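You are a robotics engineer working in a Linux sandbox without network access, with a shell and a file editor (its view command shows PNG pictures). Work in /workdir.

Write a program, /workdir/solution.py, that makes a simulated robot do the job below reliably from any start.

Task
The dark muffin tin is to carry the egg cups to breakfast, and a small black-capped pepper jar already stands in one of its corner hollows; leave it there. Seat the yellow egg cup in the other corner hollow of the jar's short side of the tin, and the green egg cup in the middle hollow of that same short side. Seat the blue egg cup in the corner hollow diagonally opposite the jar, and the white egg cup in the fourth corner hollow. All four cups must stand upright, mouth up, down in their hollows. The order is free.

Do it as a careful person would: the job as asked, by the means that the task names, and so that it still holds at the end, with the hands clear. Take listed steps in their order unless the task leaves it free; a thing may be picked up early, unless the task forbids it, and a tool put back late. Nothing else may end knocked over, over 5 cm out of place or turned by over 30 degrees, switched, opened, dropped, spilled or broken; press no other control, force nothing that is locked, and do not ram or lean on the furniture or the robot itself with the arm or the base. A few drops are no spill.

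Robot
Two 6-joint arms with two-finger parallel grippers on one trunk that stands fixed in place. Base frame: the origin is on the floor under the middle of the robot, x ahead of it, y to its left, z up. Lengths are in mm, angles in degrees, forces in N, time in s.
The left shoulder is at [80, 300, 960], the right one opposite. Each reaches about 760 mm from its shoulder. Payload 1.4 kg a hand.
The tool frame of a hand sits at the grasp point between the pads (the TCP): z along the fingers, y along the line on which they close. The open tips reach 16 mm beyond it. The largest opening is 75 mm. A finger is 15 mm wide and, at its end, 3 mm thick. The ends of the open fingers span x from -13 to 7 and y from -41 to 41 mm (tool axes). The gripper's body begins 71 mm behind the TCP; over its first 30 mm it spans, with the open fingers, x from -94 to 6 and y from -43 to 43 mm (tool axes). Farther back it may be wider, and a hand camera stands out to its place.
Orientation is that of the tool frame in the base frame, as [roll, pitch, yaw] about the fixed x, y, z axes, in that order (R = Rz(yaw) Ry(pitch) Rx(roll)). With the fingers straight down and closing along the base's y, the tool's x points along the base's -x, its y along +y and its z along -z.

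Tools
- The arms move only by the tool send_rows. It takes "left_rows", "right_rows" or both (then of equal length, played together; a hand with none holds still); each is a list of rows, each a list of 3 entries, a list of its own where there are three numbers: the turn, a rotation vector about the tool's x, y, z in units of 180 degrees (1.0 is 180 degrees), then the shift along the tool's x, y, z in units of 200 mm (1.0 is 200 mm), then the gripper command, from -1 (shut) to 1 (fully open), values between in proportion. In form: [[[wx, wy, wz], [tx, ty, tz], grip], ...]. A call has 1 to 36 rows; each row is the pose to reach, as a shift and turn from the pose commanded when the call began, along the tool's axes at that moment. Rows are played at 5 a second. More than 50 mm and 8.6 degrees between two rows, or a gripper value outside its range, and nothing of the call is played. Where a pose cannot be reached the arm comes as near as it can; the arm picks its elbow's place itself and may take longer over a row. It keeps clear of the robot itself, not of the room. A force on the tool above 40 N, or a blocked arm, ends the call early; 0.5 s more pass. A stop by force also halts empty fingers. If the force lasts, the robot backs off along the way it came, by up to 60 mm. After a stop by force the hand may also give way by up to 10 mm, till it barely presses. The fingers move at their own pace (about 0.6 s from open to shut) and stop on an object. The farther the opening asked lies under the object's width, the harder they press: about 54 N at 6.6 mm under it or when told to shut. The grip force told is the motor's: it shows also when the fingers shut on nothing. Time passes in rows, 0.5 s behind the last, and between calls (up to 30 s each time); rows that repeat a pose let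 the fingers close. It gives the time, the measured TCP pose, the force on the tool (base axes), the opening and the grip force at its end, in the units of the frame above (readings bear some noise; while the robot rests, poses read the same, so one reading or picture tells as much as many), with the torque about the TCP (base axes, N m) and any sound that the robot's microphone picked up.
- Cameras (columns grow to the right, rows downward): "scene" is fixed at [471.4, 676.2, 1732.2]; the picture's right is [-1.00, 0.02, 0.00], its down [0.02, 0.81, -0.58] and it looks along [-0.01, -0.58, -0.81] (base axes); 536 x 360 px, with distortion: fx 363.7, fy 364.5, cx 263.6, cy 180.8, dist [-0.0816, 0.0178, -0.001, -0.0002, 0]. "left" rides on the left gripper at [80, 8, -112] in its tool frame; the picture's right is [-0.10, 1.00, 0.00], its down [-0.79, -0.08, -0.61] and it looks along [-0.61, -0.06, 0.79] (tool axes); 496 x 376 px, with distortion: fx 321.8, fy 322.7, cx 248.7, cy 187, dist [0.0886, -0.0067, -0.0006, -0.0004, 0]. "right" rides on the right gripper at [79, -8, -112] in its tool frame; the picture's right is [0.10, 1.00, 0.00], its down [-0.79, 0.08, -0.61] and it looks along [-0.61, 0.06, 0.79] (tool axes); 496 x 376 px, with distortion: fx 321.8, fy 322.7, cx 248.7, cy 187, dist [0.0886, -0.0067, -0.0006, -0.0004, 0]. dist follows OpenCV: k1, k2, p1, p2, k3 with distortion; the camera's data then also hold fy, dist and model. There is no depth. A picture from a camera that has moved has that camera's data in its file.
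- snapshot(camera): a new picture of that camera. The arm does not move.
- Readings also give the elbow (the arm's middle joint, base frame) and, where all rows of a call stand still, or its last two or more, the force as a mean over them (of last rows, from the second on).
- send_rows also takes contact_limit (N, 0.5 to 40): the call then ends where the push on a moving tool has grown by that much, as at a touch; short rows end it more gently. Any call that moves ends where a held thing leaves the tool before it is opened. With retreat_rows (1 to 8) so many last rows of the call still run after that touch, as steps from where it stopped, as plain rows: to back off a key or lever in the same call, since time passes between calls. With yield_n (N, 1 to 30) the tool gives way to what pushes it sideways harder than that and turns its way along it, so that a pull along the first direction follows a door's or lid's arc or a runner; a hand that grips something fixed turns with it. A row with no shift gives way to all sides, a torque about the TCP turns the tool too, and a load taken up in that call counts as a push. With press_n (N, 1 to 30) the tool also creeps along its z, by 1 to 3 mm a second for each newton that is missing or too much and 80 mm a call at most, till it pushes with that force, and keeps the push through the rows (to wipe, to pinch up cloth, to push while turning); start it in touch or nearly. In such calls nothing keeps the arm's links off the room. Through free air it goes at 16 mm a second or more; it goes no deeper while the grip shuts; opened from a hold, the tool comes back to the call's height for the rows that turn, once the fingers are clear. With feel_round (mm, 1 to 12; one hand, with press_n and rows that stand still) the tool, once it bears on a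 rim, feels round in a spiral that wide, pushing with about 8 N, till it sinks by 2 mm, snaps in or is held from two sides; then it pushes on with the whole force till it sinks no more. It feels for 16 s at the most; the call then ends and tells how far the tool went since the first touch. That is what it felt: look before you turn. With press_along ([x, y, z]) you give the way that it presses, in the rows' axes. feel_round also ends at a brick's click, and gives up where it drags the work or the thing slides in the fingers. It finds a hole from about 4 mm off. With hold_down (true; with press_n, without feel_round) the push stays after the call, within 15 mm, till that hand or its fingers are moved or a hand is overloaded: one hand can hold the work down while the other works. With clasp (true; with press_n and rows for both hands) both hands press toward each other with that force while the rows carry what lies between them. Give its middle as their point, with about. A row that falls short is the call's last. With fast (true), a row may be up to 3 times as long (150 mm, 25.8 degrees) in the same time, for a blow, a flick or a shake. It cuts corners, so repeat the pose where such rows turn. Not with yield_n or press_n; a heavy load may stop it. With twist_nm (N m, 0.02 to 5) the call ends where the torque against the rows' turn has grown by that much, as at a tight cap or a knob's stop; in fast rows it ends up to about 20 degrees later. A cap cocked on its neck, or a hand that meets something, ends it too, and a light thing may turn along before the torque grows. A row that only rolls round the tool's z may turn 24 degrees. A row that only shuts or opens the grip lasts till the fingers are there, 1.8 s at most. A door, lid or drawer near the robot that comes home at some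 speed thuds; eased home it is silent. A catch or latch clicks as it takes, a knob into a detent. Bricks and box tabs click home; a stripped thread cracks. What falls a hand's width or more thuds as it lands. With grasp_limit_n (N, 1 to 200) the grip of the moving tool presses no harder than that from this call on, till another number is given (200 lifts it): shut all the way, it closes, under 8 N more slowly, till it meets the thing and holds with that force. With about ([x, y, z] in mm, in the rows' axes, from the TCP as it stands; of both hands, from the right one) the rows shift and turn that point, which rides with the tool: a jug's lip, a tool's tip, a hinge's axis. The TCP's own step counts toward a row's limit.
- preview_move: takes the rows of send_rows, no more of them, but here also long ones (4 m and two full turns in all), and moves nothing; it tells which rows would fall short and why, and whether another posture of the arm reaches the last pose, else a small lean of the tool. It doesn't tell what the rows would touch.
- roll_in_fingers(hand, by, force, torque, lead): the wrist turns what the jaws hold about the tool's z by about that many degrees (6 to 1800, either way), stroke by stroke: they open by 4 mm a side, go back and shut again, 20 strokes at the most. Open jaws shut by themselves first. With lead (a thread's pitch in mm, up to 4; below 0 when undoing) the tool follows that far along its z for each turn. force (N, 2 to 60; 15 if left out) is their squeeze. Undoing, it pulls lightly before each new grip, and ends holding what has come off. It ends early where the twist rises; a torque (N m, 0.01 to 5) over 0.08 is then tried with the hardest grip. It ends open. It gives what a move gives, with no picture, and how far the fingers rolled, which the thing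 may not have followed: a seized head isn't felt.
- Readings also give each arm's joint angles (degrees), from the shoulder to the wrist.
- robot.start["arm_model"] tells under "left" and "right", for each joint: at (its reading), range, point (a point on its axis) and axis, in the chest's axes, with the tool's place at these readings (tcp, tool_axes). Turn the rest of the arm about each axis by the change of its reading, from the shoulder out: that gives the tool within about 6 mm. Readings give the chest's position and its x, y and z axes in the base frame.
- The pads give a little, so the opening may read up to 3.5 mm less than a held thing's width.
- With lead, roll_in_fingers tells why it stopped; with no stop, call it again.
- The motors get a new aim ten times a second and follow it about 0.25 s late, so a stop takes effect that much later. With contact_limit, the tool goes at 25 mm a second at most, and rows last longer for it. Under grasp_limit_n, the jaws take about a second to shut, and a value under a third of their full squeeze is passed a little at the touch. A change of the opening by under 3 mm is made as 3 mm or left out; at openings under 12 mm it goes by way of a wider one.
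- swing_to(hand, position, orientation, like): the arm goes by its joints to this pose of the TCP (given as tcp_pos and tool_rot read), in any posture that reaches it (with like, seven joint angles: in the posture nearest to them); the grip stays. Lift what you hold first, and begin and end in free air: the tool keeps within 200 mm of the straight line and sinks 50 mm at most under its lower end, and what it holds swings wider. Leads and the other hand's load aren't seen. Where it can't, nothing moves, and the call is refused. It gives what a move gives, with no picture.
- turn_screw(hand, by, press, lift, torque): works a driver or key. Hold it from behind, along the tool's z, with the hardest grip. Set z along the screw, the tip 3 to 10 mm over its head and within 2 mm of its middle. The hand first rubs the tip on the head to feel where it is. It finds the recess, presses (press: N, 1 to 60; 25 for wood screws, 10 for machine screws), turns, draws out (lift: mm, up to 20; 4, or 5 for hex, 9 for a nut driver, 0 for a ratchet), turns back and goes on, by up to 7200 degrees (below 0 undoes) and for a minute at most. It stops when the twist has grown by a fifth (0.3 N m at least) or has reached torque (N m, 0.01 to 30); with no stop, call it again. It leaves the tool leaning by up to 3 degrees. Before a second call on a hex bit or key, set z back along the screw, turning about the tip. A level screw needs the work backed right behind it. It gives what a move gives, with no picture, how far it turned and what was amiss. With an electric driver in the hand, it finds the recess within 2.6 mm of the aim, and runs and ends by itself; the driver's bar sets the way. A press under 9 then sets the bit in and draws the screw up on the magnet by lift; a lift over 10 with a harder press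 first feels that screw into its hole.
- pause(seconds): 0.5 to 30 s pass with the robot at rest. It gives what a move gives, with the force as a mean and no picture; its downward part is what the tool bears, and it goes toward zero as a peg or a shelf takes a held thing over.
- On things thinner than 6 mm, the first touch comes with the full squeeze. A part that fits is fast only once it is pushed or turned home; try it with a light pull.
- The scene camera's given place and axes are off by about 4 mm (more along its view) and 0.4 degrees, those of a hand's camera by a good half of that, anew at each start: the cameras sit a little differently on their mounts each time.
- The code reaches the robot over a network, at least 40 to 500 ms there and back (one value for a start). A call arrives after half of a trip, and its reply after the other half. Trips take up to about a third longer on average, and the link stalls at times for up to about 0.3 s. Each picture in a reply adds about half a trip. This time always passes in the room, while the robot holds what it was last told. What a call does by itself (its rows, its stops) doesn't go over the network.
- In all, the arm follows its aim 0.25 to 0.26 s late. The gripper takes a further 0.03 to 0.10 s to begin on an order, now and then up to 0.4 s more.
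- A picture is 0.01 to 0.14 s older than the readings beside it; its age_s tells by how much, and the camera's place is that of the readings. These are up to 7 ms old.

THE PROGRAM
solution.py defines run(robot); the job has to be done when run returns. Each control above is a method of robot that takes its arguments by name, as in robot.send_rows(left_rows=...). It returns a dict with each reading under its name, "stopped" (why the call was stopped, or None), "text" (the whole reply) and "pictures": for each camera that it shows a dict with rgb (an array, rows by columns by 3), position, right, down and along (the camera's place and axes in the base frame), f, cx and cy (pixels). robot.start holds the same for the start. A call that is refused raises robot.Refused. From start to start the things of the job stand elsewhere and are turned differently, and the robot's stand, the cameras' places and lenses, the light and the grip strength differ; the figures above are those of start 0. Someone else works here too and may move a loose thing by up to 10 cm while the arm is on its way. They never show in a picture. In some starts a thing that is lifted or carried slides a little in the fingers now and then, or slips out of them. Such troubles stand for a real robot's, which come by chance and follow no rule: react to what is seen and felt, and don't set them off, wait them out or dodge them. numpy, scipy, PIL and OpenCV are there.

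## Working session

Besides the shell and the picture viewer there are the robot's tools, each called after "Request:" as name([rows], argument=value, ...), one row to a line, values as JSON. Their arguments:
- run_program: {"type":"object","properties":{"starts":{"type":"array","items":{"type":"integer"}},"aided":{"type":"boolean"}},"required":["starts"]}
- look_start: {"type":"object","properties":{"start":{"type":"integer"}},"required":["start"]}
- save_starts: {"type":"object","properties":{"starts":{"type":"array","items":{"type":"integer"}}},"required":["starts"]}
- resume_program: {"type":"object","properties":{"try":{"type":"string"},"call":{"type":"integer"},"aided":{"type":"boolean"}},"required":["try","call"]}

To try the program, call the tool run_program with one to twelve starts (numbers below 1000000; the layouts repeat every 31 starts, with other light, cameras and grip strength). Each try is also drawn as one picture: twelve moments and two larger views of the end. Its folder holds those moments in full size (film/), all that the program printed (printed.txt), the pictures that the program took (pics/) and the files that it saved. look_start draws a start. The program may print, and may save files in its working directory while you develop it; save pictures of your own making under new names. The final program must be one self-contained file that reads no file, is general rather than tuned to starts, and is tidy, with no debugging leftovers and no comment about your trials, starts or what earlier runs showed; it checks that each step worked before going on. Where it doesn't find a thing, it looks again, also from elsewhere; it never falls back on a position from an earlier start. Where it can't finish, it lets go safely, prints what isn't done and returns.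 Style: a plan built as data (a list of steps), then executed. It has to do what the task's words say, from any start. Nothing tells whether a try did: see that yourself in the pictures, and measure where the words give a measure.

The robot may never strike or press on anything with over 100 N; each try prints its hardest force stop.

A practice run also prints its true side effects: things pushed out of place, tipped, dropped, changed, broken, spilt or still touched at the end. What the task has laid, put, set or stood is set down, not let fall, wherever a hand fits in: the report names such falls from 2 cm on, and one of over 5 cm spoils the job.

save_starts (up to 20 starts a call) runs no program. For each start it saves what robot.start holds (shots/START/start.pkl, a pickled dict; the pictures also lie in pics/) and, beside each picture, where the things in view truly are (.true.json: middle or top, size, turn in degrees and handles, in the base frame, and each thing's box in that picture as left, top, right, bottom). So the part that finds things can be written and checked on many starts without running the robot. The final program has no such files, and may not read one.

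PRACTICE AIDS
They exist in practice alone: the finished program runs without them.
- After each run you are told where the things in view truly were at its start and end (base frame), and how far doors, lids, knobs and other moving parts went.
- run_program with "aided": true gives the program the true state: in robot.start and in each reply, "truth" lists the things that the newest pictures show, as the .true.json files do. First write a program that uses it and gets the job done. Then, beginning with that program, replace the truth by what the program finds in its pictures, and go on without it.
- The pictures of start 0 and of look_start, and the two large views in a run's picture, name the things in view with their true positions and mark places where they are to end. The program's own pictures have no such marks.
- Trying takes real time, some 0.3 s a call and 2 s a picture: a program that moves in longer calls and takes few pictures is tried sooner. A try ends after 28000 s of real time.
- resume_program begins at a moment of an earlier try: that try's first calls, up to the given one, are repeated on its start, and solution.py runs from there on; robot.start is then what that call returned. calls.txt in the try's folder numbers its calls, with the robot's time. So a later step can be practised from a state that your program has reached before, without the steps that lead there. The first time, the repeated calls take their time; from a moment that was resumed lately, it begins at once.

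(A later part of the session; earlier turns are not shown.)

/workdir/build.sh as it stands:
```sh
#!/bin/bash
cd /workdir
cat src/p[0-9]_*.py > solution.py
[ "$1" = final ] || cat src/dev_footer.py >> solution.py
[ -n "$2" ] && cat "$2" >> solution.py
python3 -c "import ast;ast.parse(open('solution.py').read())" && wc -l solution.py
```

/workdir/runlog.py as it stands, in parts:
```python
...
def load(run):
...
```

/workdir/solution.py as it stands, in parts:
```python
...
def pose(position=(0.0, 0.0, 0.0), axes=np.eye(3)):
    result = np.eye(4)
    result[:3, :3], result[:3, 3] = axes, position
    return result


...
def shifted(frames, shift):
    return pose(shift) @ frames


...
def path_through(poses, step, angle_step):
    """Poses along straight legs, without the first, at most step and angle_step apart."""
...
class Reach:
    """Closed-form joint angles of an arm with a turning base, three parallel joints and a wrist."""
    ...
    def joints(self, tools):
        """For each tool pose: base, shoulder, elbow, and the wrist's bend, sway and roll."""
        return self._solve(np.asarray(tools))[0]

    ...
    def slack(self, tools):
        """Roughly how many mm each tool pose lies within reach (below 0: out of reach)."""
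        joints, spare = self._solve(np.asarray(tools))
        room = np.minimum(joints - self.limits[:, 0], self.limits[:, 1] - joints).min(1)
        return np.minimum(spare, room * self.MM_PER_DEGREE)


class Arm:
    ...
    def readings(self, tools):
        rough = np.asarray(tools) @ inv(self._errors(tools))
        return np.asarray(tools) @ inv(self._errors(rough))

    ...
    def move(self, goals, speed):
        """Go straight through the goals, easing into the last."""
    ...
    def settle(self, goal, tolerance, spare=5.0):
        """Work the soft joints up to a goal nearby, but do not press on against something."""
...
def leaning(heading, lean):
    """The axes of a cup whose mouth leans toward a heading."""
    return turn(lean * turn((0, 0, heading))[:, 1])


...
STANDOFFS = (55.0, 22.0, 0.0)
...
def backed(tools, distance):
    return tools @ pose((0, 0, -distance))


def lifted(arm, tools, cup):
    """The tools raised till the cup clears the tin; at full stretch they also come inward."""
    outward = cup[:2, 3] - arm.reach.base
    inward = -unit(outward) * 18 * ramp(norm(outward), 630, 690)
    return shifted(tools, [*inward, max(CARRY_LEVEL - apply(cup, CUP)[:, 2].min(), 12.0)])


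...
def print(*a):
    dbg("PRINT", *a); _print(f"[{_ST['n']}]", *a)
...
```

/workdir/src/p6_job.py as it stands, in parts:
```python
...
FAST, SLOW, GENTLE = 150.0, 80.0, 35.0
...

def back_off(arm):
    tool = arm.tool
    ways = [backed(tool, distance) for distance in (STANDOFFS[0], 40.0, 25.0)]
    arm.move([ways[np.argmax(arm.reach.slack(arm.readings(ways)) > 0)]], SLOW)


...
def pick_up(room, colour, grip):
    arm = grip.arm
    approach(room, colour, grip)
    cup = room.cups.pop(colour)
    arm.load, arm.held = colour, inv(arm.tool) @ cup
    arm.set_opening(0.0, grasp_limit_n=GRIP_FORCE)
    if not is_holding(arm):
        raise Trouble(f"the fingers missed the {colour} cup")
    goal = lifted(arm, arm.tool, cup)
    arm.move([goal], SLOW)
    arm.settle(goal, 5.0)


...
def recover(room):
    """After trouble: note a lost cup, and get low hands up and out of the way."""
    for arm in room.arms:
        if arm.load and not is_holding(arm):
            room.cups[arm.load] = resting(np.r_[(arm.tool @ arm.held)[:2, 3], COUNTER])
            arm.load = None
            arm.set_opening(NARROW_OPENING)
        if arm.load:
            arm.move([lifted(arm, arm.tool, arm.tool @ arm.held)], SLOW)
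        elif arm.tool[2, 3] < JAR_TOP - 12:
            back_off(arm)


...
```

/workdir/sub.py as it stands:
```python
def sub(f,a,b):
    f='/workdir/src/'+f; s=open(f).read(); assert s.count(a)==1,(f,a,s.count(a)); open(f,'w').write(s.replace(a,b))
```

```bash
cd /workdir && cat src/p5_plan.py src/p2_world.py; cat src/dev_footer.py
```

```text
# ---------------------------------------------------------------- choosing poses

WIDE_OPENING, NARROW_OPENING = 62.0, 52.0
STANDOFFS = (55.0, 22.0, 0.0)
CARRY_LEVEL = TIN_TOP + 10.0
FINGERTIP_BRUSH = 4.0
REST_SWING = 55.0
SPINS = np.array([pose(axes=turn((0, 0, angle))) for angle in range(0, 360, 5)])


def by_rim(pitch, depth):
    """The pose in the tool of a cup whose rim is gripped at a depth, with the fingers at an angle to its axis."""
    axes = hand_axes(0, pitch).T
    return pose(np.array([-4.0, 0.0, depth]) - axes[:, 2] * (CUP_HALF - 1), axes)


# Ways to hold a cup, with what each costs: the usual ones, then those for a cup that has fallen.
HOLDS = ([(by_rim(pitch, 2.0), (pitch - 18) / 15) for pitch in range(18, 64, 3)]
         + [(by_rim(pitch, 7.0), 5.0) for pitch in (-140, -120, -90, -65, -50, -43, -36, -20)]
         + [(by_rim(pitch, 7.0), 5.0) for pitch in (0, 26, 36, 46, 56, 62, 70, 90, 110)]
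         + [(by_rim(pitch, 7.0) @ pose(axes=turn((180, 0, 0))), 6.0) for pitch in (-50, -43, -36, 20, 56, 62)]
         + [(pose((-5, 0, depth), turn((angle, 0, 0))), 4 + depth / 4) for angle in (-90, 90) for depth in (9, 20)])
HOLD_POSES, HOLD_COSTS = map(np.array, zip(*HOLDS))


def backed(tools, distance):
    return tools @ pose((0, 0, -distance))


def lifted(arm, tools, cup):
    """The tools raised till the cup clears the tin; at full stretch they also come inward."""
    outward = cup[:2, 3] - arm.reach.base
    inward = -unit(outward) * 18 * ramp(norm(outward), 630, 690)
    return shifted(tools, [*inward, max(CARRY_LEVEL - apply(cup, CUP)[:, 2].min(), 12.0)])


def crowding(gaps):
    return (np.maximum(12.0 - gaps, 0) ** 2).sum(-1) / 150 + np.maximum(4.0 - gaps.min(-1), 0)


def spin_costs(arm, cup, holds, obstacles, opening):
    """For each hold and spin, how awkward it is to come to a cup so and to lift it."""
    tools = cup @ SPINS @ inv(holds)[:, None]
    runs = np.stack([lifted(arm, tools, cup), *(backed(tools, distance) for distance in STANDOFFS)], 2)
    slack = arm.reach.slack(arm.readings(runs.reshape(-1, 4, 4))).reshape(runs.shape[:3]).min(2)
    twist = np.abs(arm.reach.joints(tools.reshape(-1, 4, 4))[:, 4:]).sum(1).reshape(slack.shape)
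    costs = np.where(slack > 2, np.maximum(22 - slack, 0) ** 2 / 80 + twist / 40, np.inf)
    chosen = costs < np.minimum(costs.min(1, keepdims=True) + 1.2, np.inf)
    spheres = arm.spheres(opening)
    gaps = obstacles.gaps(runs[chosen], spheres).min(1)
    reach_over = (centres(tools[chosen], spheres)[..., 0] + spheres[:, 3]).max(1)
    unknown = np.maximum(reach_over - max(obstacles.back, cup[0, 3] + CUP_RADIUS), 0) / 15
    allowed = np.where(spheres[:, 3] < 4, FINGERTIP_BRUSH, 0.5)
    brushing = 4 * np.maximum(-0.5 - gaps.min(1), 0)
    costs[chosen] += np.where(np.all(gaps > -allowed, 1), crowding(gaps) + unknown + brushing, np.inf)
    costs[~chosen] = np.inf
    return costs


@dataclass
class Grip:
    """How an arm takes a cup: the tool's pose in the cup's frame and the opening to come with."""
    cost: float
    arm: Arm = None
    tool: np.ndarray = None
    opening: float = WIDE_OPENING


@dataclass
class Setting:
    """The pose in which a held cup is let go: in its hollow, or on the counter for a new grip."""
    cost: float
    cup: np.ndarray = None
    in_hollow: bool = False


def cheapest(options):
    return min(options, key=lambda option: option.cost)


class Planner:
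    """Chooses grips and settings for one cup.

    Level 0 takes it straight to its hollow, level 1 first stands it on the counter for a new grip,
    and level 2 first lays it down there in a handier way.
    """

    NEW_GRIP_COST = 8.0
    LEVELS = range(3)

    def __init__(self, room, colour):
        self.room, self.seat, self.obstacles = room, room.seat(colour), room.obstacles(without=colour)
        self._targets, self._later_costs = cache(self._targets), cache(self._later_costs)

    def _free_spots(self, arm):
        """Spots on the counter at the tin's end that is nearer to an arm, away from the back of the counter."""
        tin = self.room.tin
        spots = [apply(tin, [along, across, COUNTER - TIN_TOP])
                 for along in (-310, -245, 245, 310) for across in (-100, -40, 40, 100)]
        spots = [spot for spot in spots if spot[0] < tin[0, 3] + 20
                 and self.obstacles.gaps(shifted(resting(spot), [0, 0, 30]), CUP_SPHERES).min() > 25]
        return sorted(spots, key=lambda spot: norm(spot[:2] - arm.reach.base))[:3]

    def _targets(self, arm, level):
        """The poses in which an arm may let the cup go, each with what it costs from there on."""
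        if level == 0:
            heading = arm.reach.heading(self.seat)
            return [(resting(self.seat, leaning(heading, lean)), lean ** 2 / 20) for lean in range(-16, 17, 4)]
        targets = []
        for spot in self._free_spots(arm):
            heading = arm.reach.heading(spot)
            if level == 1:
                onward = self._grip(resting(spot), 0).cost + self.NEW_GRIP_COST
                targets += [(resting(spot, leaning(heading + swing, lean)), onward + lean / 5)
                            for swing, lean in ((0, 0), (0, 10), (90, 10), (180, 10), (270, 10))]
            else:
                cups = [resting(spot, leaning(heading + swing, 90.0)) for swing in range(0, 360, 45)]
                targets += [(cup, self._grip(cup, 1).cost + self.NEW_GRIP_COST) for cup in cups]
        return [(cup, cost) for cup, cost in targets if np.isfinite(cost)]

    def _later_costs(self, arm, level):
        """For each hold, the least that it costs to go on with it."""
        costs = [spin_costs(arm, cup, HOLD_POSES, self.obstacles, NARROW_OPENING).min(1) + HOLD_COSTS + onward
                 for cup, onward in self._targets(arm, level)]
        return np.min([*costs, self._later_costs(arm, level - 1) if level else np.full(len(HOLDS), np.inf)], 0)

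    def _grip(self, cup, level):
        options = [Grip(np.inf)]
        for arm, (opening, extra) in itertools.product(self.room.arms, ((WIDE_OPENING, 0.0), (NARROW_OPENING, 2.5))):
            later = self._later_costs(arm, level) + extra
            useful = later < cheapest(options).cost
            if useful.any():
                costs = spin_costs(arm, cup, HOLD_POSES[useful], self.obstacles, opening) + later[useful, None]
                hold, spin = np.unravel_index(costs.argmin(), costs.shape)
                options.append(Grip(costs[hold, spin], arm, SPINS[spin] @ inv(HOLD_POSES[useful][hold]), opening))
        return cheapest(options)

    def _setting(self, arm, level):
        options = [Setting(np.inf)]
        for cup, onward in self._targets(arm, level):
            costs = spin_costs(arm, cup, arm.held[None], self.obstacles, NARROW_OPENING)[0] + onward
            options.append(Setting(costs.min(), cup @ SPINS[costs.argmin()], level == 0))
        return cheapest(options)

    def _choose(self, option_at, levels, complaint):
        """The cheapest option, going to a higher level only while that might pay."""
        best = None
        for level in levels:
            best = cheapest(filter(None, [best, option_at(level)]))
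            if best.cost < (level + 2) * self.NEW_GRIP_COST:
                break
        if not np.isfinite(best.cost):
            raise Trouble(complaint)
        return best

    def grip(self, cup):
        return self._choose(lambda level: self._grip(cup, level), self.LEVELS, "no hand can take the cup as it lies")

    def setting(self, arm, may_seat):
        levels = self.LEVELS if may_seat else self.LEVELS[1:]
        return self._choose(lambda level: self._setting(arm, level), levels, "there is no way to set the cup down")


def nearest_arm(room, *places):
    return min(room.arms, key=lambda arm: max(norm(arm.reach.base - place[:2]) for place in places))


def viewpoint(arm, place):
    """A pose from which the hand's camera looks down at a place."""
    heading = arm.reach.heading(place)
    radius = np.clip(norm(place[:2] - arm.reach.base) - 150, 230, 500)
    position = np.r_[arm.reach.base, 1040.0] + turn((0, 0, heading))[:, 0] * radius
    tools = [pose(position, hand_axes(heading, pitch)) for pitch in range(18, 60, 3)]
    return tools[np.argmax(arm.reach.slack(arm.readings(tools)) > 15)]


def resting_pose(arm, swing=REST_SWING):
    """The hand drawn in and swung out to its side, where it hides nothing from the scene camera."""
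    return viewpoint(arm, np.r_[arm.reach.base, 0] + turn((0, 0, np.sign(arm.reach.base[1]) * swing))[:, 0])


def by_joints(arm, first, last):
    """Poses from first to last as the joints would go, all turning evenly."""
    joints = np.linspace(*arm.reach.joints(arm.readings([first, last])), 9)
    return list(arm.true_poses([arm.reach.tool(angles) for angles in joints]))


def best_route(arm, routes, obstacles, spheres):
    """Of several routes from the tool, the one with the most room for its length."""
    best = (np.inf, None)
    for route in routes:
        path = path_through([arm.tool, *route], 10.0, 6.0)
        slack = arm.reach.slack(arm.readings(path))
        if slack.min() < min(5, slack[0], slack[-1]):
            continue
        gaps = obstacles.gaps(path, spheres)
        least = gaps.min(1)
        cost = crowding(gaps).sum() + 0.05 * len(path) + 0.1 * len(route)
        if least.min() >= min(2, least[0], least[-1]) and cost < best[0]:
            best = (cost, route)
    if best[1] is None:
        raise Trouble(f"the {arm.side} hand has no free way")
    return best[1]


# ---------------------------------------------------------------- what is known of the room

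class Calibration:
    """A Kalman filter over the tin's x, y and yaw and the pose error of each camera's carrier."""

    SLOTS = {"scene": np.arange(3, 9), "left": np.arange(9, 15), "right": np.arange(15, 21)}
    TIN_SPREAD = np.array([12.0, 12.0, 2.5])
    HAND_SPREAD = np.repeat([4.5, 3.0], 3)
    HAND_DRIFT = np.repeat([1.3, 0.45], 3)

    def __init__(self):
        self.state = np.zeros(21)
        spread = np.r_[self.TIN_SPREAD, np.repeat([4.0, 0.4], 3), self.HAND_SPREAD, self.HAND_SPREAD]
        self.covariance = np.diag(spread ** 2)
        self.last_pose = {}

    @property
    def tin(self):
        return tin_frame(*self.state[:3])

    def error(self, camera):
        """The true pose of a camera's carrier in the frame of its read pose."""
        return nudge(self.state[self.SLOTS[camera]])

    def reset_tin(self, place):
        """Start anew with the tin about there; of its two like ends, keep the one that it had."""
        self.state[:3] = [*place[:2], self.state[2] + (place[2] - self.state[2] + 90) % 180 - 90]
        self.covariance[:3], self.covariance[:, :3] = 0.0, 0.0
        self.covariance[:3, :3] = np.diag(self.TIN_SPREAD ** 2)

    def drift(self, camera, now):
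        """A hand's error changes as it travels and turns, and the tin may have been brushed."""
        change = inv(self.last_pose.get(camera, now)) @ now
        travel = max(norm(change[:3, 3]), 10 * (norm(turn_vector(change[:3, :3])) - 25))
        self.last_pose[camera] = now
        if camera != "scene":
            slots = self.SLOTS[camera]
            self.covariance[slots, slots] += self.HAND_DRIFT ** 2 * (0.05 + travel / 150)
        self.covariance[[0, 1, 2], [0, 1, 2]] += np.array([0.3, 0.3, 0.1]) ** 2

    def match(self, view, camera, read, mount):
        """Fit the hollows' rims in a view whose camera sits at mount on a carrier read at read."""
        slots = np.r_[0:3, self.SLOTS[camera]]
        mean, covariance = self.state[slots], self.covariance[np.ix_(slots, slots)]
        edges = Edges(-np.log(view.grey + 10), 0.02)

        def seen(values):
            return view.seen_from(read @ nudge(values[3:]) @ mount)

        def outline(values):
            return rim_outline(seen(values), tin_frame(*values[:3]))

        def project(values, points):
            return seen(values).project(apply(tin_frame(*values[:3]), points))

        points, normals = outline(mean)
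        if len(points) < 40:
            return None
        draws = np.random.default_rng(0).multivariate_normal(mean, covariance, 500, method="eigh")
        draws[0] = mean
        uv = np.stack([project(values, points[::2]) for values in draws])
        doubt = float(np.clip(np.median(norm(uv - uv[0], axis=2)), 2.0, 14.0))
        wide = Edges(-blur(np.log(view.grey + 10), doubt / 5), 0.02 / max(1.0, doubt / 5))
        ranked = np.argsort(-np.clip(wide.strength(uv, normals[::2]), -1, 1).mean(1))
        reaches = [max(2.0, share * doubt) for share in (1.0, 0.8, 0.6, 0.4, 0.25, 0.0, 0.0)]
        fits = [fit_outline(edges, outline, project, start, mean, covariance, reaches, 2.0)
                for start in [mean, *draws[ranked[:3]]]]
        return max(filter(None, fits), key=lambda fit: fit.support * len(points) - fit.surprise, default=None)

    def accept(self, camera, fit):
        slots = np.r_[0:3, self.SLOTS[camera]]
        prior = self.covariance[np.ix_(slots, slots)]
        gain = self.covariance[:, slots] @ inv(prior)
        self.state = self.state + gain @ (fit.values - self.state[slots])
        self.covariance = self.covariance - gain @ (prior - fit.covariance) @ gain.T
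        self.covariance = (self.covariance + self.covariance.T) / 2


# ---- development only
import pickle, time, traceback, sys
np.set_printoptions(precision=1, suppress=True, linewidth=220)
_LOG = []; _OUT = []; _ST = {"n": 0, "truth": None, "t": 0}
_print = print
def dbg(*a): _OUT.append(f"[{_ST['n']} t{_ST['t']:.0f}] " + " ".join(str(x) for x in a))
def print(*a):
    dbg("PRINT", *a); _print(f"[{_ST['n']}]", *a)
class _Rec:
    def __init__(s, r): s._r = r; s.start = r.start; s.Refused = r.Refused
    def __getattr__(s, name):
        f = getattr(s._r, name)
        def call(**kw):
            _ST["n"] += 1
            out = f(**kw); _LOG.append((name, kw, out)); _ST["t"] = out.get("time_s", _ST["t"])
            if out.get("truth"): _ST["truth"] = out["truth"]
            [dbg("TEXT", l) for l in out.get("text", "").splitlines() if "sound" in l.lower() or "hear" in l.lower() or "short" in l.lower()]
            return out
        return call
def _wrap(owner, name, after):
    f = owner[name] if isinstance(owner, dict) else getattr(owner, name)
    def g(*a, **k):
        r = f(*a, **k); after(r, *a, **k); return r
    if isinstance(owner, dict): owner[name] = g
    else: setattr(owner, name, g)
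def _pitch(t): return round(float(np.degrees(np.arccos(-t[2, 2]))), 1)
def _true(p):
    t = _ST["truth"]; t = t["things"] if isinstance(t, dict) else t
    c = [x for x in t or [] if x["name"] == "egg cup" and "centre" in x]
    if not c: return ""
    x = min(c, key=lambda x: norm(np.array(x["centre"]) - p)); return f"true {x['centre']} tilt {x.get('tilt')} err {p - x['centre']}"
_wrap(Arm, "_play", lambda r, a, aims, **k: dbg("play", a.side[0], len(aims), "tool", a.tool[:3, 3], "p", _pitch(a.tool), "lag", a.aim[:3, 3] - a.read[:3, 3], "w", a.opening, "F", _LOG[-1][2][a.side + "_ft_force"], _LOG[-1][2][a.side + "_finger_force"]))
_wrap(Calibration, "match", lambda f, s, v, cam, *a: dbg("match", cam, f"sup {f.support:.2f} n {f.count} x2 {f.surprise:.0f}", "tin", f.values[:3], "err", f.values[3:]) if f else None)
def _best(r, room, c, v, **k):
    p = room.cups.get(c); dbg("  sight", c, r, *([p[:3, 3], f"lean {lean_of(p):.0f} score {_ST.get('score', {}).get(p[:3, 3].tobytes(), _ST.get('top', 0)):.2f}", _true(p[:3, 3]), "seated" * (c in room.seated)] if r else []))
_wrap(Room, "sight", _best)
_wrap(CupFinder, "fit", lambda r, *a, **k: (_ST.setdefault("score", {}).update({r.pose[:3, 3].tobytes(): r.score}), _ST.update(last=r.score, top=r.score)) if r else None)
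_wrap(Planner, "grip", lambda g, p, cup: dbg("GRIP", g.arm.side, f"cost {g.cost:.1f} pitch", _pitch(cup @ g.tool), "open", g.opening, "joints", g.arm.reach.joints([cup @ g.tool])[0]))
_wrap(Planner, "setting", lambda s, p, a, *r: dbg("SET", s.in_hollow, f"cost {s.cost:.1f} lean {lean_of(s.cup):.0f}", s.cup[:3, 3], "joints", a.reach.joints([s.cup @ inv(a.held)])[0]))
_wrap(globals(), "measure_hold", lambda v, room, a: dbg("  held", f"score {_ST['last']:.2f} rim", apply(a.held, [0, 0, 21]), "axis", np.degrees(np.arctan2(-a.held[0, 2], -a.held[2, 2])).round(1), np.degrees(np.arcsin(a.held[1, 2])).round(1), f"lean {lean_of(a.tool @ a.held):.0f} foot off seat", apply(a.tool @ a.held, [0, 0, -22]) - room.seat(a.load), _true((a.tool @ a.held)[:3, 3])))
def _mv(r, a, goals, sp): _LOG[-1][2]["goal"] = a.readings(goals)[-1]; _OUT[-1] += f" miss {a.tool[:3, 3] - goals[-1][:3, 3]}"
_wrap(Arm, "move", _mv)
def _strip(o): return {**o, 'pictures': {c: {k: v for k, v in p.items() if k != 'rgb'} for c, p in o.get('pictures', {}).items()}}
def _keep(v, room, arm=None, **k):
    _LOG[-1][2]["view"] = dict(pose=v.pose, tool=v.tool, opening=v.opening, tin=room.tin, jar=room.jar_corner, cups=dict(room.cups), **(dict(mount=arm.mount, load=arm.load, held=arm.held) if isinstance(arm, Arm) else {}))
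_wrap(Room, "look", _keep); _wrap(Room, "look_over", _keep); _wrap(Room, "search_for_tin", lambda v, r: v and _keep(v, r))
def _aims(r, a, aims, **k): _LOG[-1][2]["aims"] = np.array(aims)[-36:]; _LOG[-1][2]["side"] = a.side
_wrap(Arm, "_play", _aims)
_run = run
def run(robot):
    t0 = time.process_time()
    try: _run(_Rec(robot))
    except Exception: dbg(traceback.format_exc()); _print(traceback.format_exc()[-900:])
    finally:
        dbg("cpu", time.process_time() - t0)
        open("debug.txt", "w").write("\n".join(_OUT) + "\n")
        if type(robot).__name__ != "Replay": pickle.dump((_strip(robot.start), [(n, k, _strip(o)) for n, k, o in _LOG]), open("log.pkl", "wb"))
```

```bash
cd /workdir && awk -F'[][ ]' '$2>=33 && $2<=48' runs/020_start20/debug.txt | grep -v " match " | cut -c1-260 | head -70
```

```text
[33 t86]   sight yellow True [466.  150.  938.4] lean 128 score 0.76 true [477.0, 150.0, 926.0] tilt 65 err [-11.   -0.   12.4] 
[34 t95] play l 4 tool [444.5 158.4 981.9] p 12.8 lag [ 0.8 -0.9 -4.8] w 61.9 F [-2.8, 0.8, -0.9] 0.1 miss [-0.9 -0.3  2.2]
[35 t95]   sight yellow True [464.8 150.  939.7] lean 130 score 0.82 true [477.0, 150.0, 926.0] tilt 65 err [-12.2  -0.   13.7] 
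[36 t97] play l 4 tool [445.4 153.7 959.1] p 11.8 lag [-0.8 -0.6 -6.5] w 61.9 F [0.4, 0.9, 1.6] 0.1 miss [ 0.3 -0.5 -0.9]
[37 t97]   sight yellow True [465.3 149.6 938. ] lean 129 score 0.84 true [477.0, 150.0, 926.0] tilt 65 err [-11.7  -0.4  12. ] 
[38 t101] play l 2 tool [443.9 153.  954.1] p 12.0 lag [ 0.7  0.4 -1.5] w 0.0 F [-0.9, -0.1, -0.5] 0.3
[38 t101] PRINT seat the yellow cup: the fingers missed the yellow cup
[39 t102] play l 2 tool [444.2 153.7 953.9] p 11.5 lag [ 0.4 -0.3 -1.3] w 51.6 F [0.0, 0.6, 0.8] 0.0
[39 t102] PRINT seat the yellow cup: the left arm cannot reach that way
[39 t102] PRINT seat the yellow cup: the left arm cannot reach that way
[39 t102] PRINT get clear: the left arm cannot reach that way
[40 t105] play l 8 tool [ 442.6  289.3 1036.3] p 17.2 lag [-1.1  2.3  4.6] w 51.6 F [3.6, -1.7, 0.3] 0.1 miss [ 0.6 -1.8 -3.7]
[41 t106] play l 2 tool [ 442.7  290.1 1036.6] p 17.3 lag [-1.3  1.5  4.3] w 61.6 F [4.1, -0.2, 2.1] 0.0
[42 t106]   sight green True [591.4 286.4 916.1] lean 0 score 0.94 true [590.0, 289.0, 917.0] tilt 0 err [ 1.4 -2.6 -0.9] 
[42 t106]   sight yellow True [476.6 146.2 925.3] lean 64 score 0.93 true [477.0, 150.0, 926.0] tilt 66 err [-0.4 -3.8 -0.7] 
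[42 t106] GRIP left cost 2.0 pitch 33.0 open 62.0 joints [-1.6 37.6 54.  55.5  0.9  1.4]
[43 t114] play l 7 tool [553.8 284.8 979.6] p 32.1 lag [ 3.9 -0.  -2.4] w 61.6 F [-6.3, 1.3, -1.5] 0.2 miss [-3.2 -1.7 -3.1]
[44 t114]   sight green True [591.2 285.1 916.6] lean 0 score 0.94 true [590.0, 289.0, 917.0] tilt 0 err [ 1.2 -3.9 -0.4] 
[45 t116] play l 5 tool [574.6 286.3 956.2] p 33.0 lag [ 4.  -1.3 -2.2] w 61.6 F [-5.7, 0.1, -1.1] 0.1 miss [-0.1  1.1  0.7]
[46 t116]   sight green True [591.1 286.8 916.7] lean 0 score 0.92 true [590.0, 289.0, 917.0] tilt 0 err [ 1.1 -2.2 -0.3] 
[47 t118] play l 4 tool [588.5 287.1 937.8] p 33.4 lag [ 2.6  0.4 -1.7] w 61.6 F [-6.2, 0.0, -1.2] 0.1 miss [2.  0.2 0.7]
[48 t118]   sight green True [590.7 287.1 916.8] lean 0 score 0.91 true [590.0, 289.0, 917.0] tilt 0 err [ 0.7 -1.9 -0.2] 
```

```bash
cd /workdir && awk -F'[][ ]' '$2>=126 && $2<=136' runs/020_start9/debug.txt | grep -v " match " | cut -c1-260 | head -40; grep -n "GRIP" runs/020_start20/debug.txt | head -5; cat runlog.py | head -40
```

```text
[126 t253] play r 4 tool [ 480.2 -151.2  969.7] p 6.1 lag [-0.4 -1.3 -4.4] w 52.0 F [4.2, 1.3, 2.2] 0.2 miss [0.9 0.4 1.8]
[127 t253]   sight blue True [ 474.3 -143.   925.3] lean 51 score 0.98 true [477.0, -139.0, 929.0] tilt 54 err [-2.7 -4.  -3.7] 
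[128 t255] play r 4 tool [ 480.6 -151.6  946.7] p 6.1 lag [ 1.  -1.8  0.9] w 52.0 F [7.4, 2.6, 3.9] 0.0 miss [-0.9  0.5  1.5]
[129 t255]   sight blue True [ 473.2 -142.3  929.3] lean 52 score 0.99 true [477.0, -139.0, 929.0] tilt 53 err [-3.8 -3.3  0.3] 
[130 t258] play r 3 tool [ 478.8 -152.5  946.6] p 5.3 lag [ 0.9 -0.6 -0.2] w 52.0 F [-5.7, -1.4, -1.3] 0.0 miss [-1.7 -0.7 -2.3]
[131 t259] play r 3 tool [ 480.6 -152.   951.4] p 5.7 lag [ 0.3 -0.6 -3.4] w 52.0 F [-5.3, -2.7, -2.0] 0.0 miss [ 0.1 -0.2  2.4]
[132 t261] play r 2 tool [ 481.5 -152.   950.9] p 5.3 lag [-0.6 -0.6 -2.9] w 38.8 F [-3.3, -1.5, 0.0] 23.3
[132 t261] PRINT seat the blue cup: the right arm cannot reach that way
[132 t261] PRINT seat the blue cup: the right arm cannot reach that way
[132 t261] PRINT seat the blue cup: the right arm cannot reach that way
[132 t261] PRINT seat the blue cup: the right arm cannot reach that way
[132 t261] PRINT get clear: the right arm cannot reach that way
[133 t261]   held score 0.98 rim [-2.7 -0.1  9.9] axis 57.2 5.3 lean 53 foot off seat [-13.5  12.   16.9] true [476.0, -140.0, 928.0] tilt 56 err [-3.7 -2.9  1.2]
[133 t261] SET False cost 9.1 lean 0 [ 455.  -267.9  917. ] joints [  4.3  -8.1 124.9   5.9  -0.7  -6.7]
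[134 t269] play r 22 tool [ 443.4 -267.8  979.3] p 56.3 lag [ 1.8 -1.1 -0.5] w 38.7 F [0.2, 0.4, 1.3] 23.5 miss [-1.8  0.3 -4.7]
[135 t269]   held score 0.97 rim [-3.1  0.4 10.7] axis 57.6 6.0 lean 1 foot off seat [ -21.3 -123.8   33.1] true [456.0, -264.0, 953.0] tilt 3 err [-3.8 -2.7  1.1]
[136 t272] play r 3 tool [ 444.3 -270.   984.6] p 57.7 lag [ 3.4 -0.7  9.4] w 38.7 F [-0.3, 0.0, -2.3] 22.9 miss [ 0.  -1.4  0.5]
14:[7 t18] GRIP left cost 1.0 pitch 18.0 open 62.0 joints [-3.5 34.7 54.6 72.7 -0.5 -1.4]
40:[25 t46] GRIP left cost 48.9 pitch 11.3 open 52.0 joints [-16.7  34.5  53.3  82.8  -6.5  19.6]
50:[31 t70] GRIP left cost 37.3 pitch 15.2 open 62.0 joints [-14.4  32.4  56.1  82.1 -12.   17.7]
71:[42 t106] GRIP left cost 2.0 pitch 33.0 open 62.0 joints [-1.6 37.6 54.  55.5  0.9  1.4]
95:[60 t137] GRIP left cost 17.7 pitch 34.2 open 52.0 joints [-12.   33.2  58.7  58.9 -18.7 -28.3]
import glob,pickle,cv2,os
def load(run):
    d=f'/workdir/runs/{run}' if os.path.isdir(f'/workdir/runs/{run}') else glob.glob(f'/workdir/runs/{run}*')[0]
    st,L=pickle.load(open(d+'/log.pkl','rb'))
    rd=lambda f: cv2.imread(f)[...,::-1].copy()
    for c,p in st['pictures'].items():
        f=f'{d}/pics/000_{c}.png'
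        if os.path.exists(f): p['rgb']=rd(f)
    fs=sorted((f for f in glob.glob(d+'/pics/*.png') if not os.path.basename(f).startswith('000')),key=lambda f:int(os.path.basename(f).split('_')[0]))
    ps=[(c,p) for _,_,o in L for c,p in o['pictures'].items()]
    fs=fs[len(fs)-len(ps):]
    for (c,p),f in zip(ps,fs):
        assert c in os.path.basename(f),(c,f); p['rgb']=rd(f)
    return st,L
```

```bash
cd /workdir && cat src/p4_room.py
```

```text
# ---------------------------------------------------------------- looking

# Each cup's hollow, as factors on the jar's place along and across the tin.
SEATS = {"yellow": (1, -1), "green": (1, 0), "white": (-1, 1), "blue": (-1, -1)}
GOOD_SCORE = 0.55
SURE_SCORE = 0.8


def resting(spot, axes=np.eye(3)):
    """The pose of a cup with these axes on a surface, its foot at a spot or, if it has fallen, its middle."""
    axis = axes[:, 2]
    offset = CUP_HALF * axis[:2] if axis[2] > 0.9 else (0.0, 0.0)
    return pose(spot + np.r_[offset, CUP_HALF * abs(axis[2]) + FOOT_RADIUS * norm(axis[:2])], axes)


def leaning(heading, lean):
    """The axes of a cup whose mouth leans toward a heading."""
    return turn(lean * turn((0, 0, heading))[:, 1])


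class Room:
    """The arms, and what the cameras have shown of the tin, the jar and the cups."""

    def __init__(self, robot):
        self.robot = robot
        self.calibration = Calibration()
        self.arms = [Arm(robot, side, self.calibration) for side in ("left", "right")]
        self.jar_corner = None
        self.cups = {}
        self.seated = set()

    @property
    def tin(self):
        return self.calibration.tin

    def hollow(self, place_in_tin):
        return apply(self.tin, place_in_tin + [0, 0, TIN_FLOOR - TIN_TOP])

    def seat(self, colour):
        """The middle of the floor of a cup's hollow."""
        return self.hollow(self.jar_corner * [*SEATS[colour], 0])

    def over_tin(self, place):
        return bool(np.all(np.abs(apply(inv(self.tin), place)[:2]) < TIN_HALF))

    def solids(self, without=None):
        """Point sets of the jar and the cups that are in no hand."""
        solids = [apply(cup, CUP) for colour, cup in self.cups.items() if colour != without]
        if self.jar_corner is not None:
            jar = np.vstack([ring(JAR_RADIUS + 2, z - TIN_FLOOR, 16) for z in (TIN_TOP, JAR_TOP)])
            solids.append(jar + self.hollow(self.jar_corner))
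        return solids

    def obstacles(self, without=None):
        return Obstacles(self.tin, self.solids(without))

    def _picture(self, camera):
        return View(self.robot.snapshot(camera=camera)["pictures"][camera])

    def _calibrate(self, view, camera, read, mount, load=(), tin_near=None):
        """Correct a view, and the tin's place, by the rims; tells whether they were where expected."""
        self.calibration.drift(camera, read @ mount)
        before, trial = self.tin, copy.deepcopy(self.calibration)
        if tin_near is not None:
            trial.reset_tin(tin_near)
        view.pose = read @ trial.error(camera) @ mount
        fit = trial.match(view.behind([*self.solids(), *load]), camera, read, mount)
        least_support = 0.7 if camera != "scene" and tin_near is None else 0.5
        if fit is None or fit.support < least_support or fit.surprise > 30:
            return tin_near is None and (fit is None or fit.count < 100)
        trial.accept(camera, fit)
        on_tin = [colour for colour, cup in self.cups.items() if self.over_tin(cup[:3, 3])]
        self.calibration.state, self.calibration.covariance = trial.state, trial.covariance
        for colour in on_tin:
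            self.cups[colour] = self.tin @ inv(before) @ self.cups[colour]
        view.pose = read @ trial.error(camera) @ mount
        return True

    def _search(self, view, last=None):
        return search_tin(view.seen_from(view.pose @ self.calibration.error("scene")), last)

    def search_for_tin(self):
        """A corrected view of the scene camera in which the tin was found anew, or None."""
        view = self._picture("scene")
        return view if self._calibrate(view, "scene", view.pose, np.eye(4), tin_near=self._search(view)) else None

    def look_over(self):
        """A view of the scene camera, corrected where it shows the tin."""
        view = self._picture("scene")
        self._calibrate(view, "scene", view.pose, np.eye(4))
        return view

    def look(self, arm):
        """A corrected view of a hand's camera; if the tin has shifted, it is found again from above."""
        view = self._picture(arm.side)
        arm.read = view.pose @ inv(arm.given_mount)
        view.mask_hand(arm.mount, arm.opening)
        view.tool = arm.tool
        load = [apply(arm.tool @ arm.held, CUP)] if arm.load else []
        roll = arm.reach.rolls([arm.read])[0]

        def matches(tin_near=None):
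            return self._calibrate(view, arm.side, arm.read @ inv(roll), roll @ arm.mount, load, tin_near)

        if not (matches() or matches(self._search(self._picture("scene"), self.calibration.state[:3]))):
            raise Trouble("the tin is not where it was")
        view.tool = arm.tool
        return view

    def finder(self, colour, view):
        kind = WhiteCupFinder if colour == "white" and view.tool is not None else CupFinder
        return kind(view, self.tin, colour, self.solids(without=colour))

    def sight(self, colour, view, least=GOOD_SCORE):
        """Note where a view shows a cup: as it last was if so, else standing anywhere, else fallen."""
        finder, cup = self.finder(colour, view), None
        for guesses, doubt in ((self._as_before, 0.0), (self._standing, 0.03), (self._fallen, 0.1)):
            if least > SURE_SCORE and cup is not None:
                break
            for seen in filter(None, map(finder.refit, guesses(colour, finder))):
                credit = self._credit(seen, finder.others) - doubt
                if credit > least:
                    least, cup = credit, pose(seen.pose[:3, 3], cup_axes(seen.pose[:3, 2]))
        self.seated.discard(colour)
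        if cup is None:
            return False
        if self.jar_corner is not None and self._is_seated(colour, cup):
            cup = resting(self.seat(colour))
            self.seated.add(colour)
        self.cups[colour] = cup
        return True

    def sight_neighbours(self, of, view):
        """Bring up to date the other cups outside their hollows that a view should show well."""
        for colour in sorted(set(self.cups) - self.seated - {of}):
            points = apply(self.cups[colour], CUP)
            if view.shows(points).all() and view.local(points)[:, 2].max() < 450:
                self.sight(colour, view, least=0.7)

    def _is_seated(self, colour, cup):
        miss = cup[:3, 3] - resting(self.seat(colour))[:3, 3]
        return norm(miss[:2]) < 12 and abs(miss[2]) < 6 and lean_of(cup) < 8

    def _as_before(self, colour, _):
        """The cup's last pose, brought onto the surface that it seemed to rest on."""
        if colour not in self.cups:
            return []
        cup = self.cups[colour]
        bottom = cup[2, 3] - resting(np.zeros(3), cup[:3, :3])[2, 3]
        surfaces = np.array([TIN_FLOOR, TIN_TOP] if self.over_tin(cup[:3, 3]) else [COUNTER])
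        rise = min(surfaces - bottom, key=abs)
        return [shifted(cup, [0, 0, rise if abs(rise) < 8 else 0.0])]

    def _spots(self, finder, count, likely=()):
        """Spots on the counter, on the tin and in its hollows where a cup would cover a patch of its colour."""
        hollows, spots = self.hollow(HOLLOWS), list(likely)
        for blob, surface in itertools.product(finder.blobs(count), (COUNTER, TIN_FLOOR, TIN_TOP)):
            spot = finder.view.on_level(blob, surface + CUP_HALF) - [0, 0, CUP_HALF]
            misses = norm((hollows - spot)[:, :2], axis=1)
            if surface == TIN_FLOOR and misses.min() < 45:
                spots.append(hollows[misses.argmin()])
            elif surface == TIN_TOP and misses.min() > 22 and self.over_tin(spot):
                spots.append(spot)
            elif surface == COUNTER and not self.over_tin(spot):
                spots.append(spot)
        return [spot for spot in spots if finder.view.steepness(spot) > 0.3]

    def _standing(self, colour, finder):
        seat = [] if self.jar_corner is None else [self.seat(colour)]
        return [resting(spot) for spot in self._spots(finder, 6, seat)]

    def _fallen(self, _, finder):
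        guesses = []
        for spot in self._spots(finder, 2):
            leans = (20.0, 50.0, 90.0, 130.0) if spot[2] == TIN_FLOOR else (45.0, 90.0)
            turns = [leaning(heading, lean) for lean in leans for heading in range(0, 360, 40)]
            guesses += [resting(spot, axes) for axes in [*turns, leaning(0, 180.0)]]
        return guesses

    def _credit(self, sighting, others):
        """A sighting counts for less far from the tin or mostly hidden, and not at all inside another thing."""
        place = sighting.pose[:3, 3]
        if sighting.in_view < 0.3 or any(norm((place - solid.mean(0))[:2]) < 30 for solid in others):
            return 0.0
        beyond = norm(np.maximum(np.abs(apply(inv(self.tin), place)[:2]) - TIN_HALF, 0))
        return sighting.score - 0.45 * ramp(beyond, 170, 320) - 0.15 * ramp(sighting.in_view, 0.6, 0.3)
```

```bash
cd /workdir && cat > /tmp/e.py <<'EOF'
from sub import sub
sub('p6_job.py', '''def back_off(arm):
    tool = arm.tool
    ways = [backed(tool, distance) for distance in (STANDOFFS[0], 40.0, 25.0)]
    arm.move([ways[np.argmax(arm.reach.slack(arm.readings(ways)) > 0)]], SLOW)
''', '''def get_clear(arm, goals):
    """Go to the first of the goals that is in reach, and give it; at the wrist's limit the hand nods on the way."""
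    heading = arm.reach.heading(arm.tool[:3, 3])
    ways = [pose(goal[:3, 3], leaning(heading, nod) @ goal[:3, :3]) for nod in (0, -6, 6, -12, 12) for goal in goals]
    way = ways[np.argmax(arm.reach.slack(arm.readings(ways)) > 0)]
    arm.move([way], SLOW)
    return way


def back_off(arm):
    get_clear(arm, [backed(arm.tool, distance) for distance in (STANDOFFS[0], 40.0, 25.0)])


def lift(arm):
    return get_clear(arm, [lifted(arm, arm.tool, arm.tool @ arm.held)])
''')
sub('p6_job.py', '''    goal = lifted(arm, arm.tool, cup)
    arm.move([goal], SLOW)
    arm.settle(goal, 5.0)
''', '''    arm.settle(lift(arm), 5.0)
''')
sub('p6_job.py', '''            arm.move([lifted(arm, arm.tool, arm.tool @ arm.held)], SLOW)
''', '''            lift(arm)
''')
EOF
PYTHONPATH=. python /tmp/e.py && ./build.sh final && cat > /tmp/t.py <<'EOF'
import pickle, numpy as np, sys
sys.path.insert(0,'/workdir')
from solution import *
np.set_printoptions(precision=1, suppress=True, linewidth=200)
for run, n, side in (('020_start20', 39, 'left'), ('020_start9', 132, 'right')):
    st, L = pickle.load(open(f'/workdir/runs/{run}/log.pkl','rb'))
    o = L[n-1][2]
    R = Reach(st['arm_model'][side], np.array(st['chest position']))
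    t = pose(o[side+'_tcp_pos'], Rotation.from_euler('xyz', o[side+'_tool_rot'], degrees=True).as_matrix())
    print(run, R.joints([t])[0], R.limits.T, R.slack([t]))
    h = R.heading(t[:3,3])
    for g in (backed(t,55), backed(t,25), shifted(t,[0,0,35])):
        ways=[pose(g[:3,3], leaning(h,nod)@g[:3,:3]) for nod in (0,-6,6,-12,12)]
        print(R.slack(ways), [R.slack(path_through([t,w],8,5)).min().round(1) for w in ways])
EOF
python /tmp/t.py
```

```text
1636 solution.py
020_start20 [-15.3  43.9  37.4  98.5  -9.9  12.3] [[-160.5  -88.    -inf  -74.2  -88.  -118. ]
 [ 160.5  118.   161.2  101.8   88.   118. ]] [11.5]
[ -74.9   -5.4  -89.    34.  -102.8] [np.float64(-74.9), np.float64(-5.4), np.float64(-89.0), np.float64(15.2), np.float64(-102.8)]
[-14.6  26.  -78.9  55.8 -92.8] [np.float64(-14.6), np.float64(15.3), np.float64(-78.9), np.float64(24.8), np.float64(-92.8)]
[-27.4  16.4 -82.1  50.1 -96. ] [np.float64(-27.4), np.float64(12.7), np.float64(-82.1), np.float64(20.3), np.float64(-96.0)]
020_start9 [ 14.8  41.7  39.9  91.9   0.1 -60. ] [[-160.5  -88.    -inf  -74.2  -88.  -118. ]
 [ 160.5  118.   161.2  101.8   88.   118. ]] [30.9]
[-22.1  28.2 -72.4  51.9 -87.5] [np.float64(-22.1), np.float64(28.2), np.float64(-72.4), np.float64(34.3), np.float64(-87.5)]
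[ 12.3  43.3 -62.   66.5 -77.3] [np.float64(12.3), np.float64(34.1), np.float64(-62.0), np.float64(39.8), np.float64(-77.3)]
[ -2.9  35.3 -64.8  58.4 -80.1] [np.float64(-2.9), np.float64(32.0), np.float64(-64.8), np.float64(36.5), np.float64(-80.1)]
```

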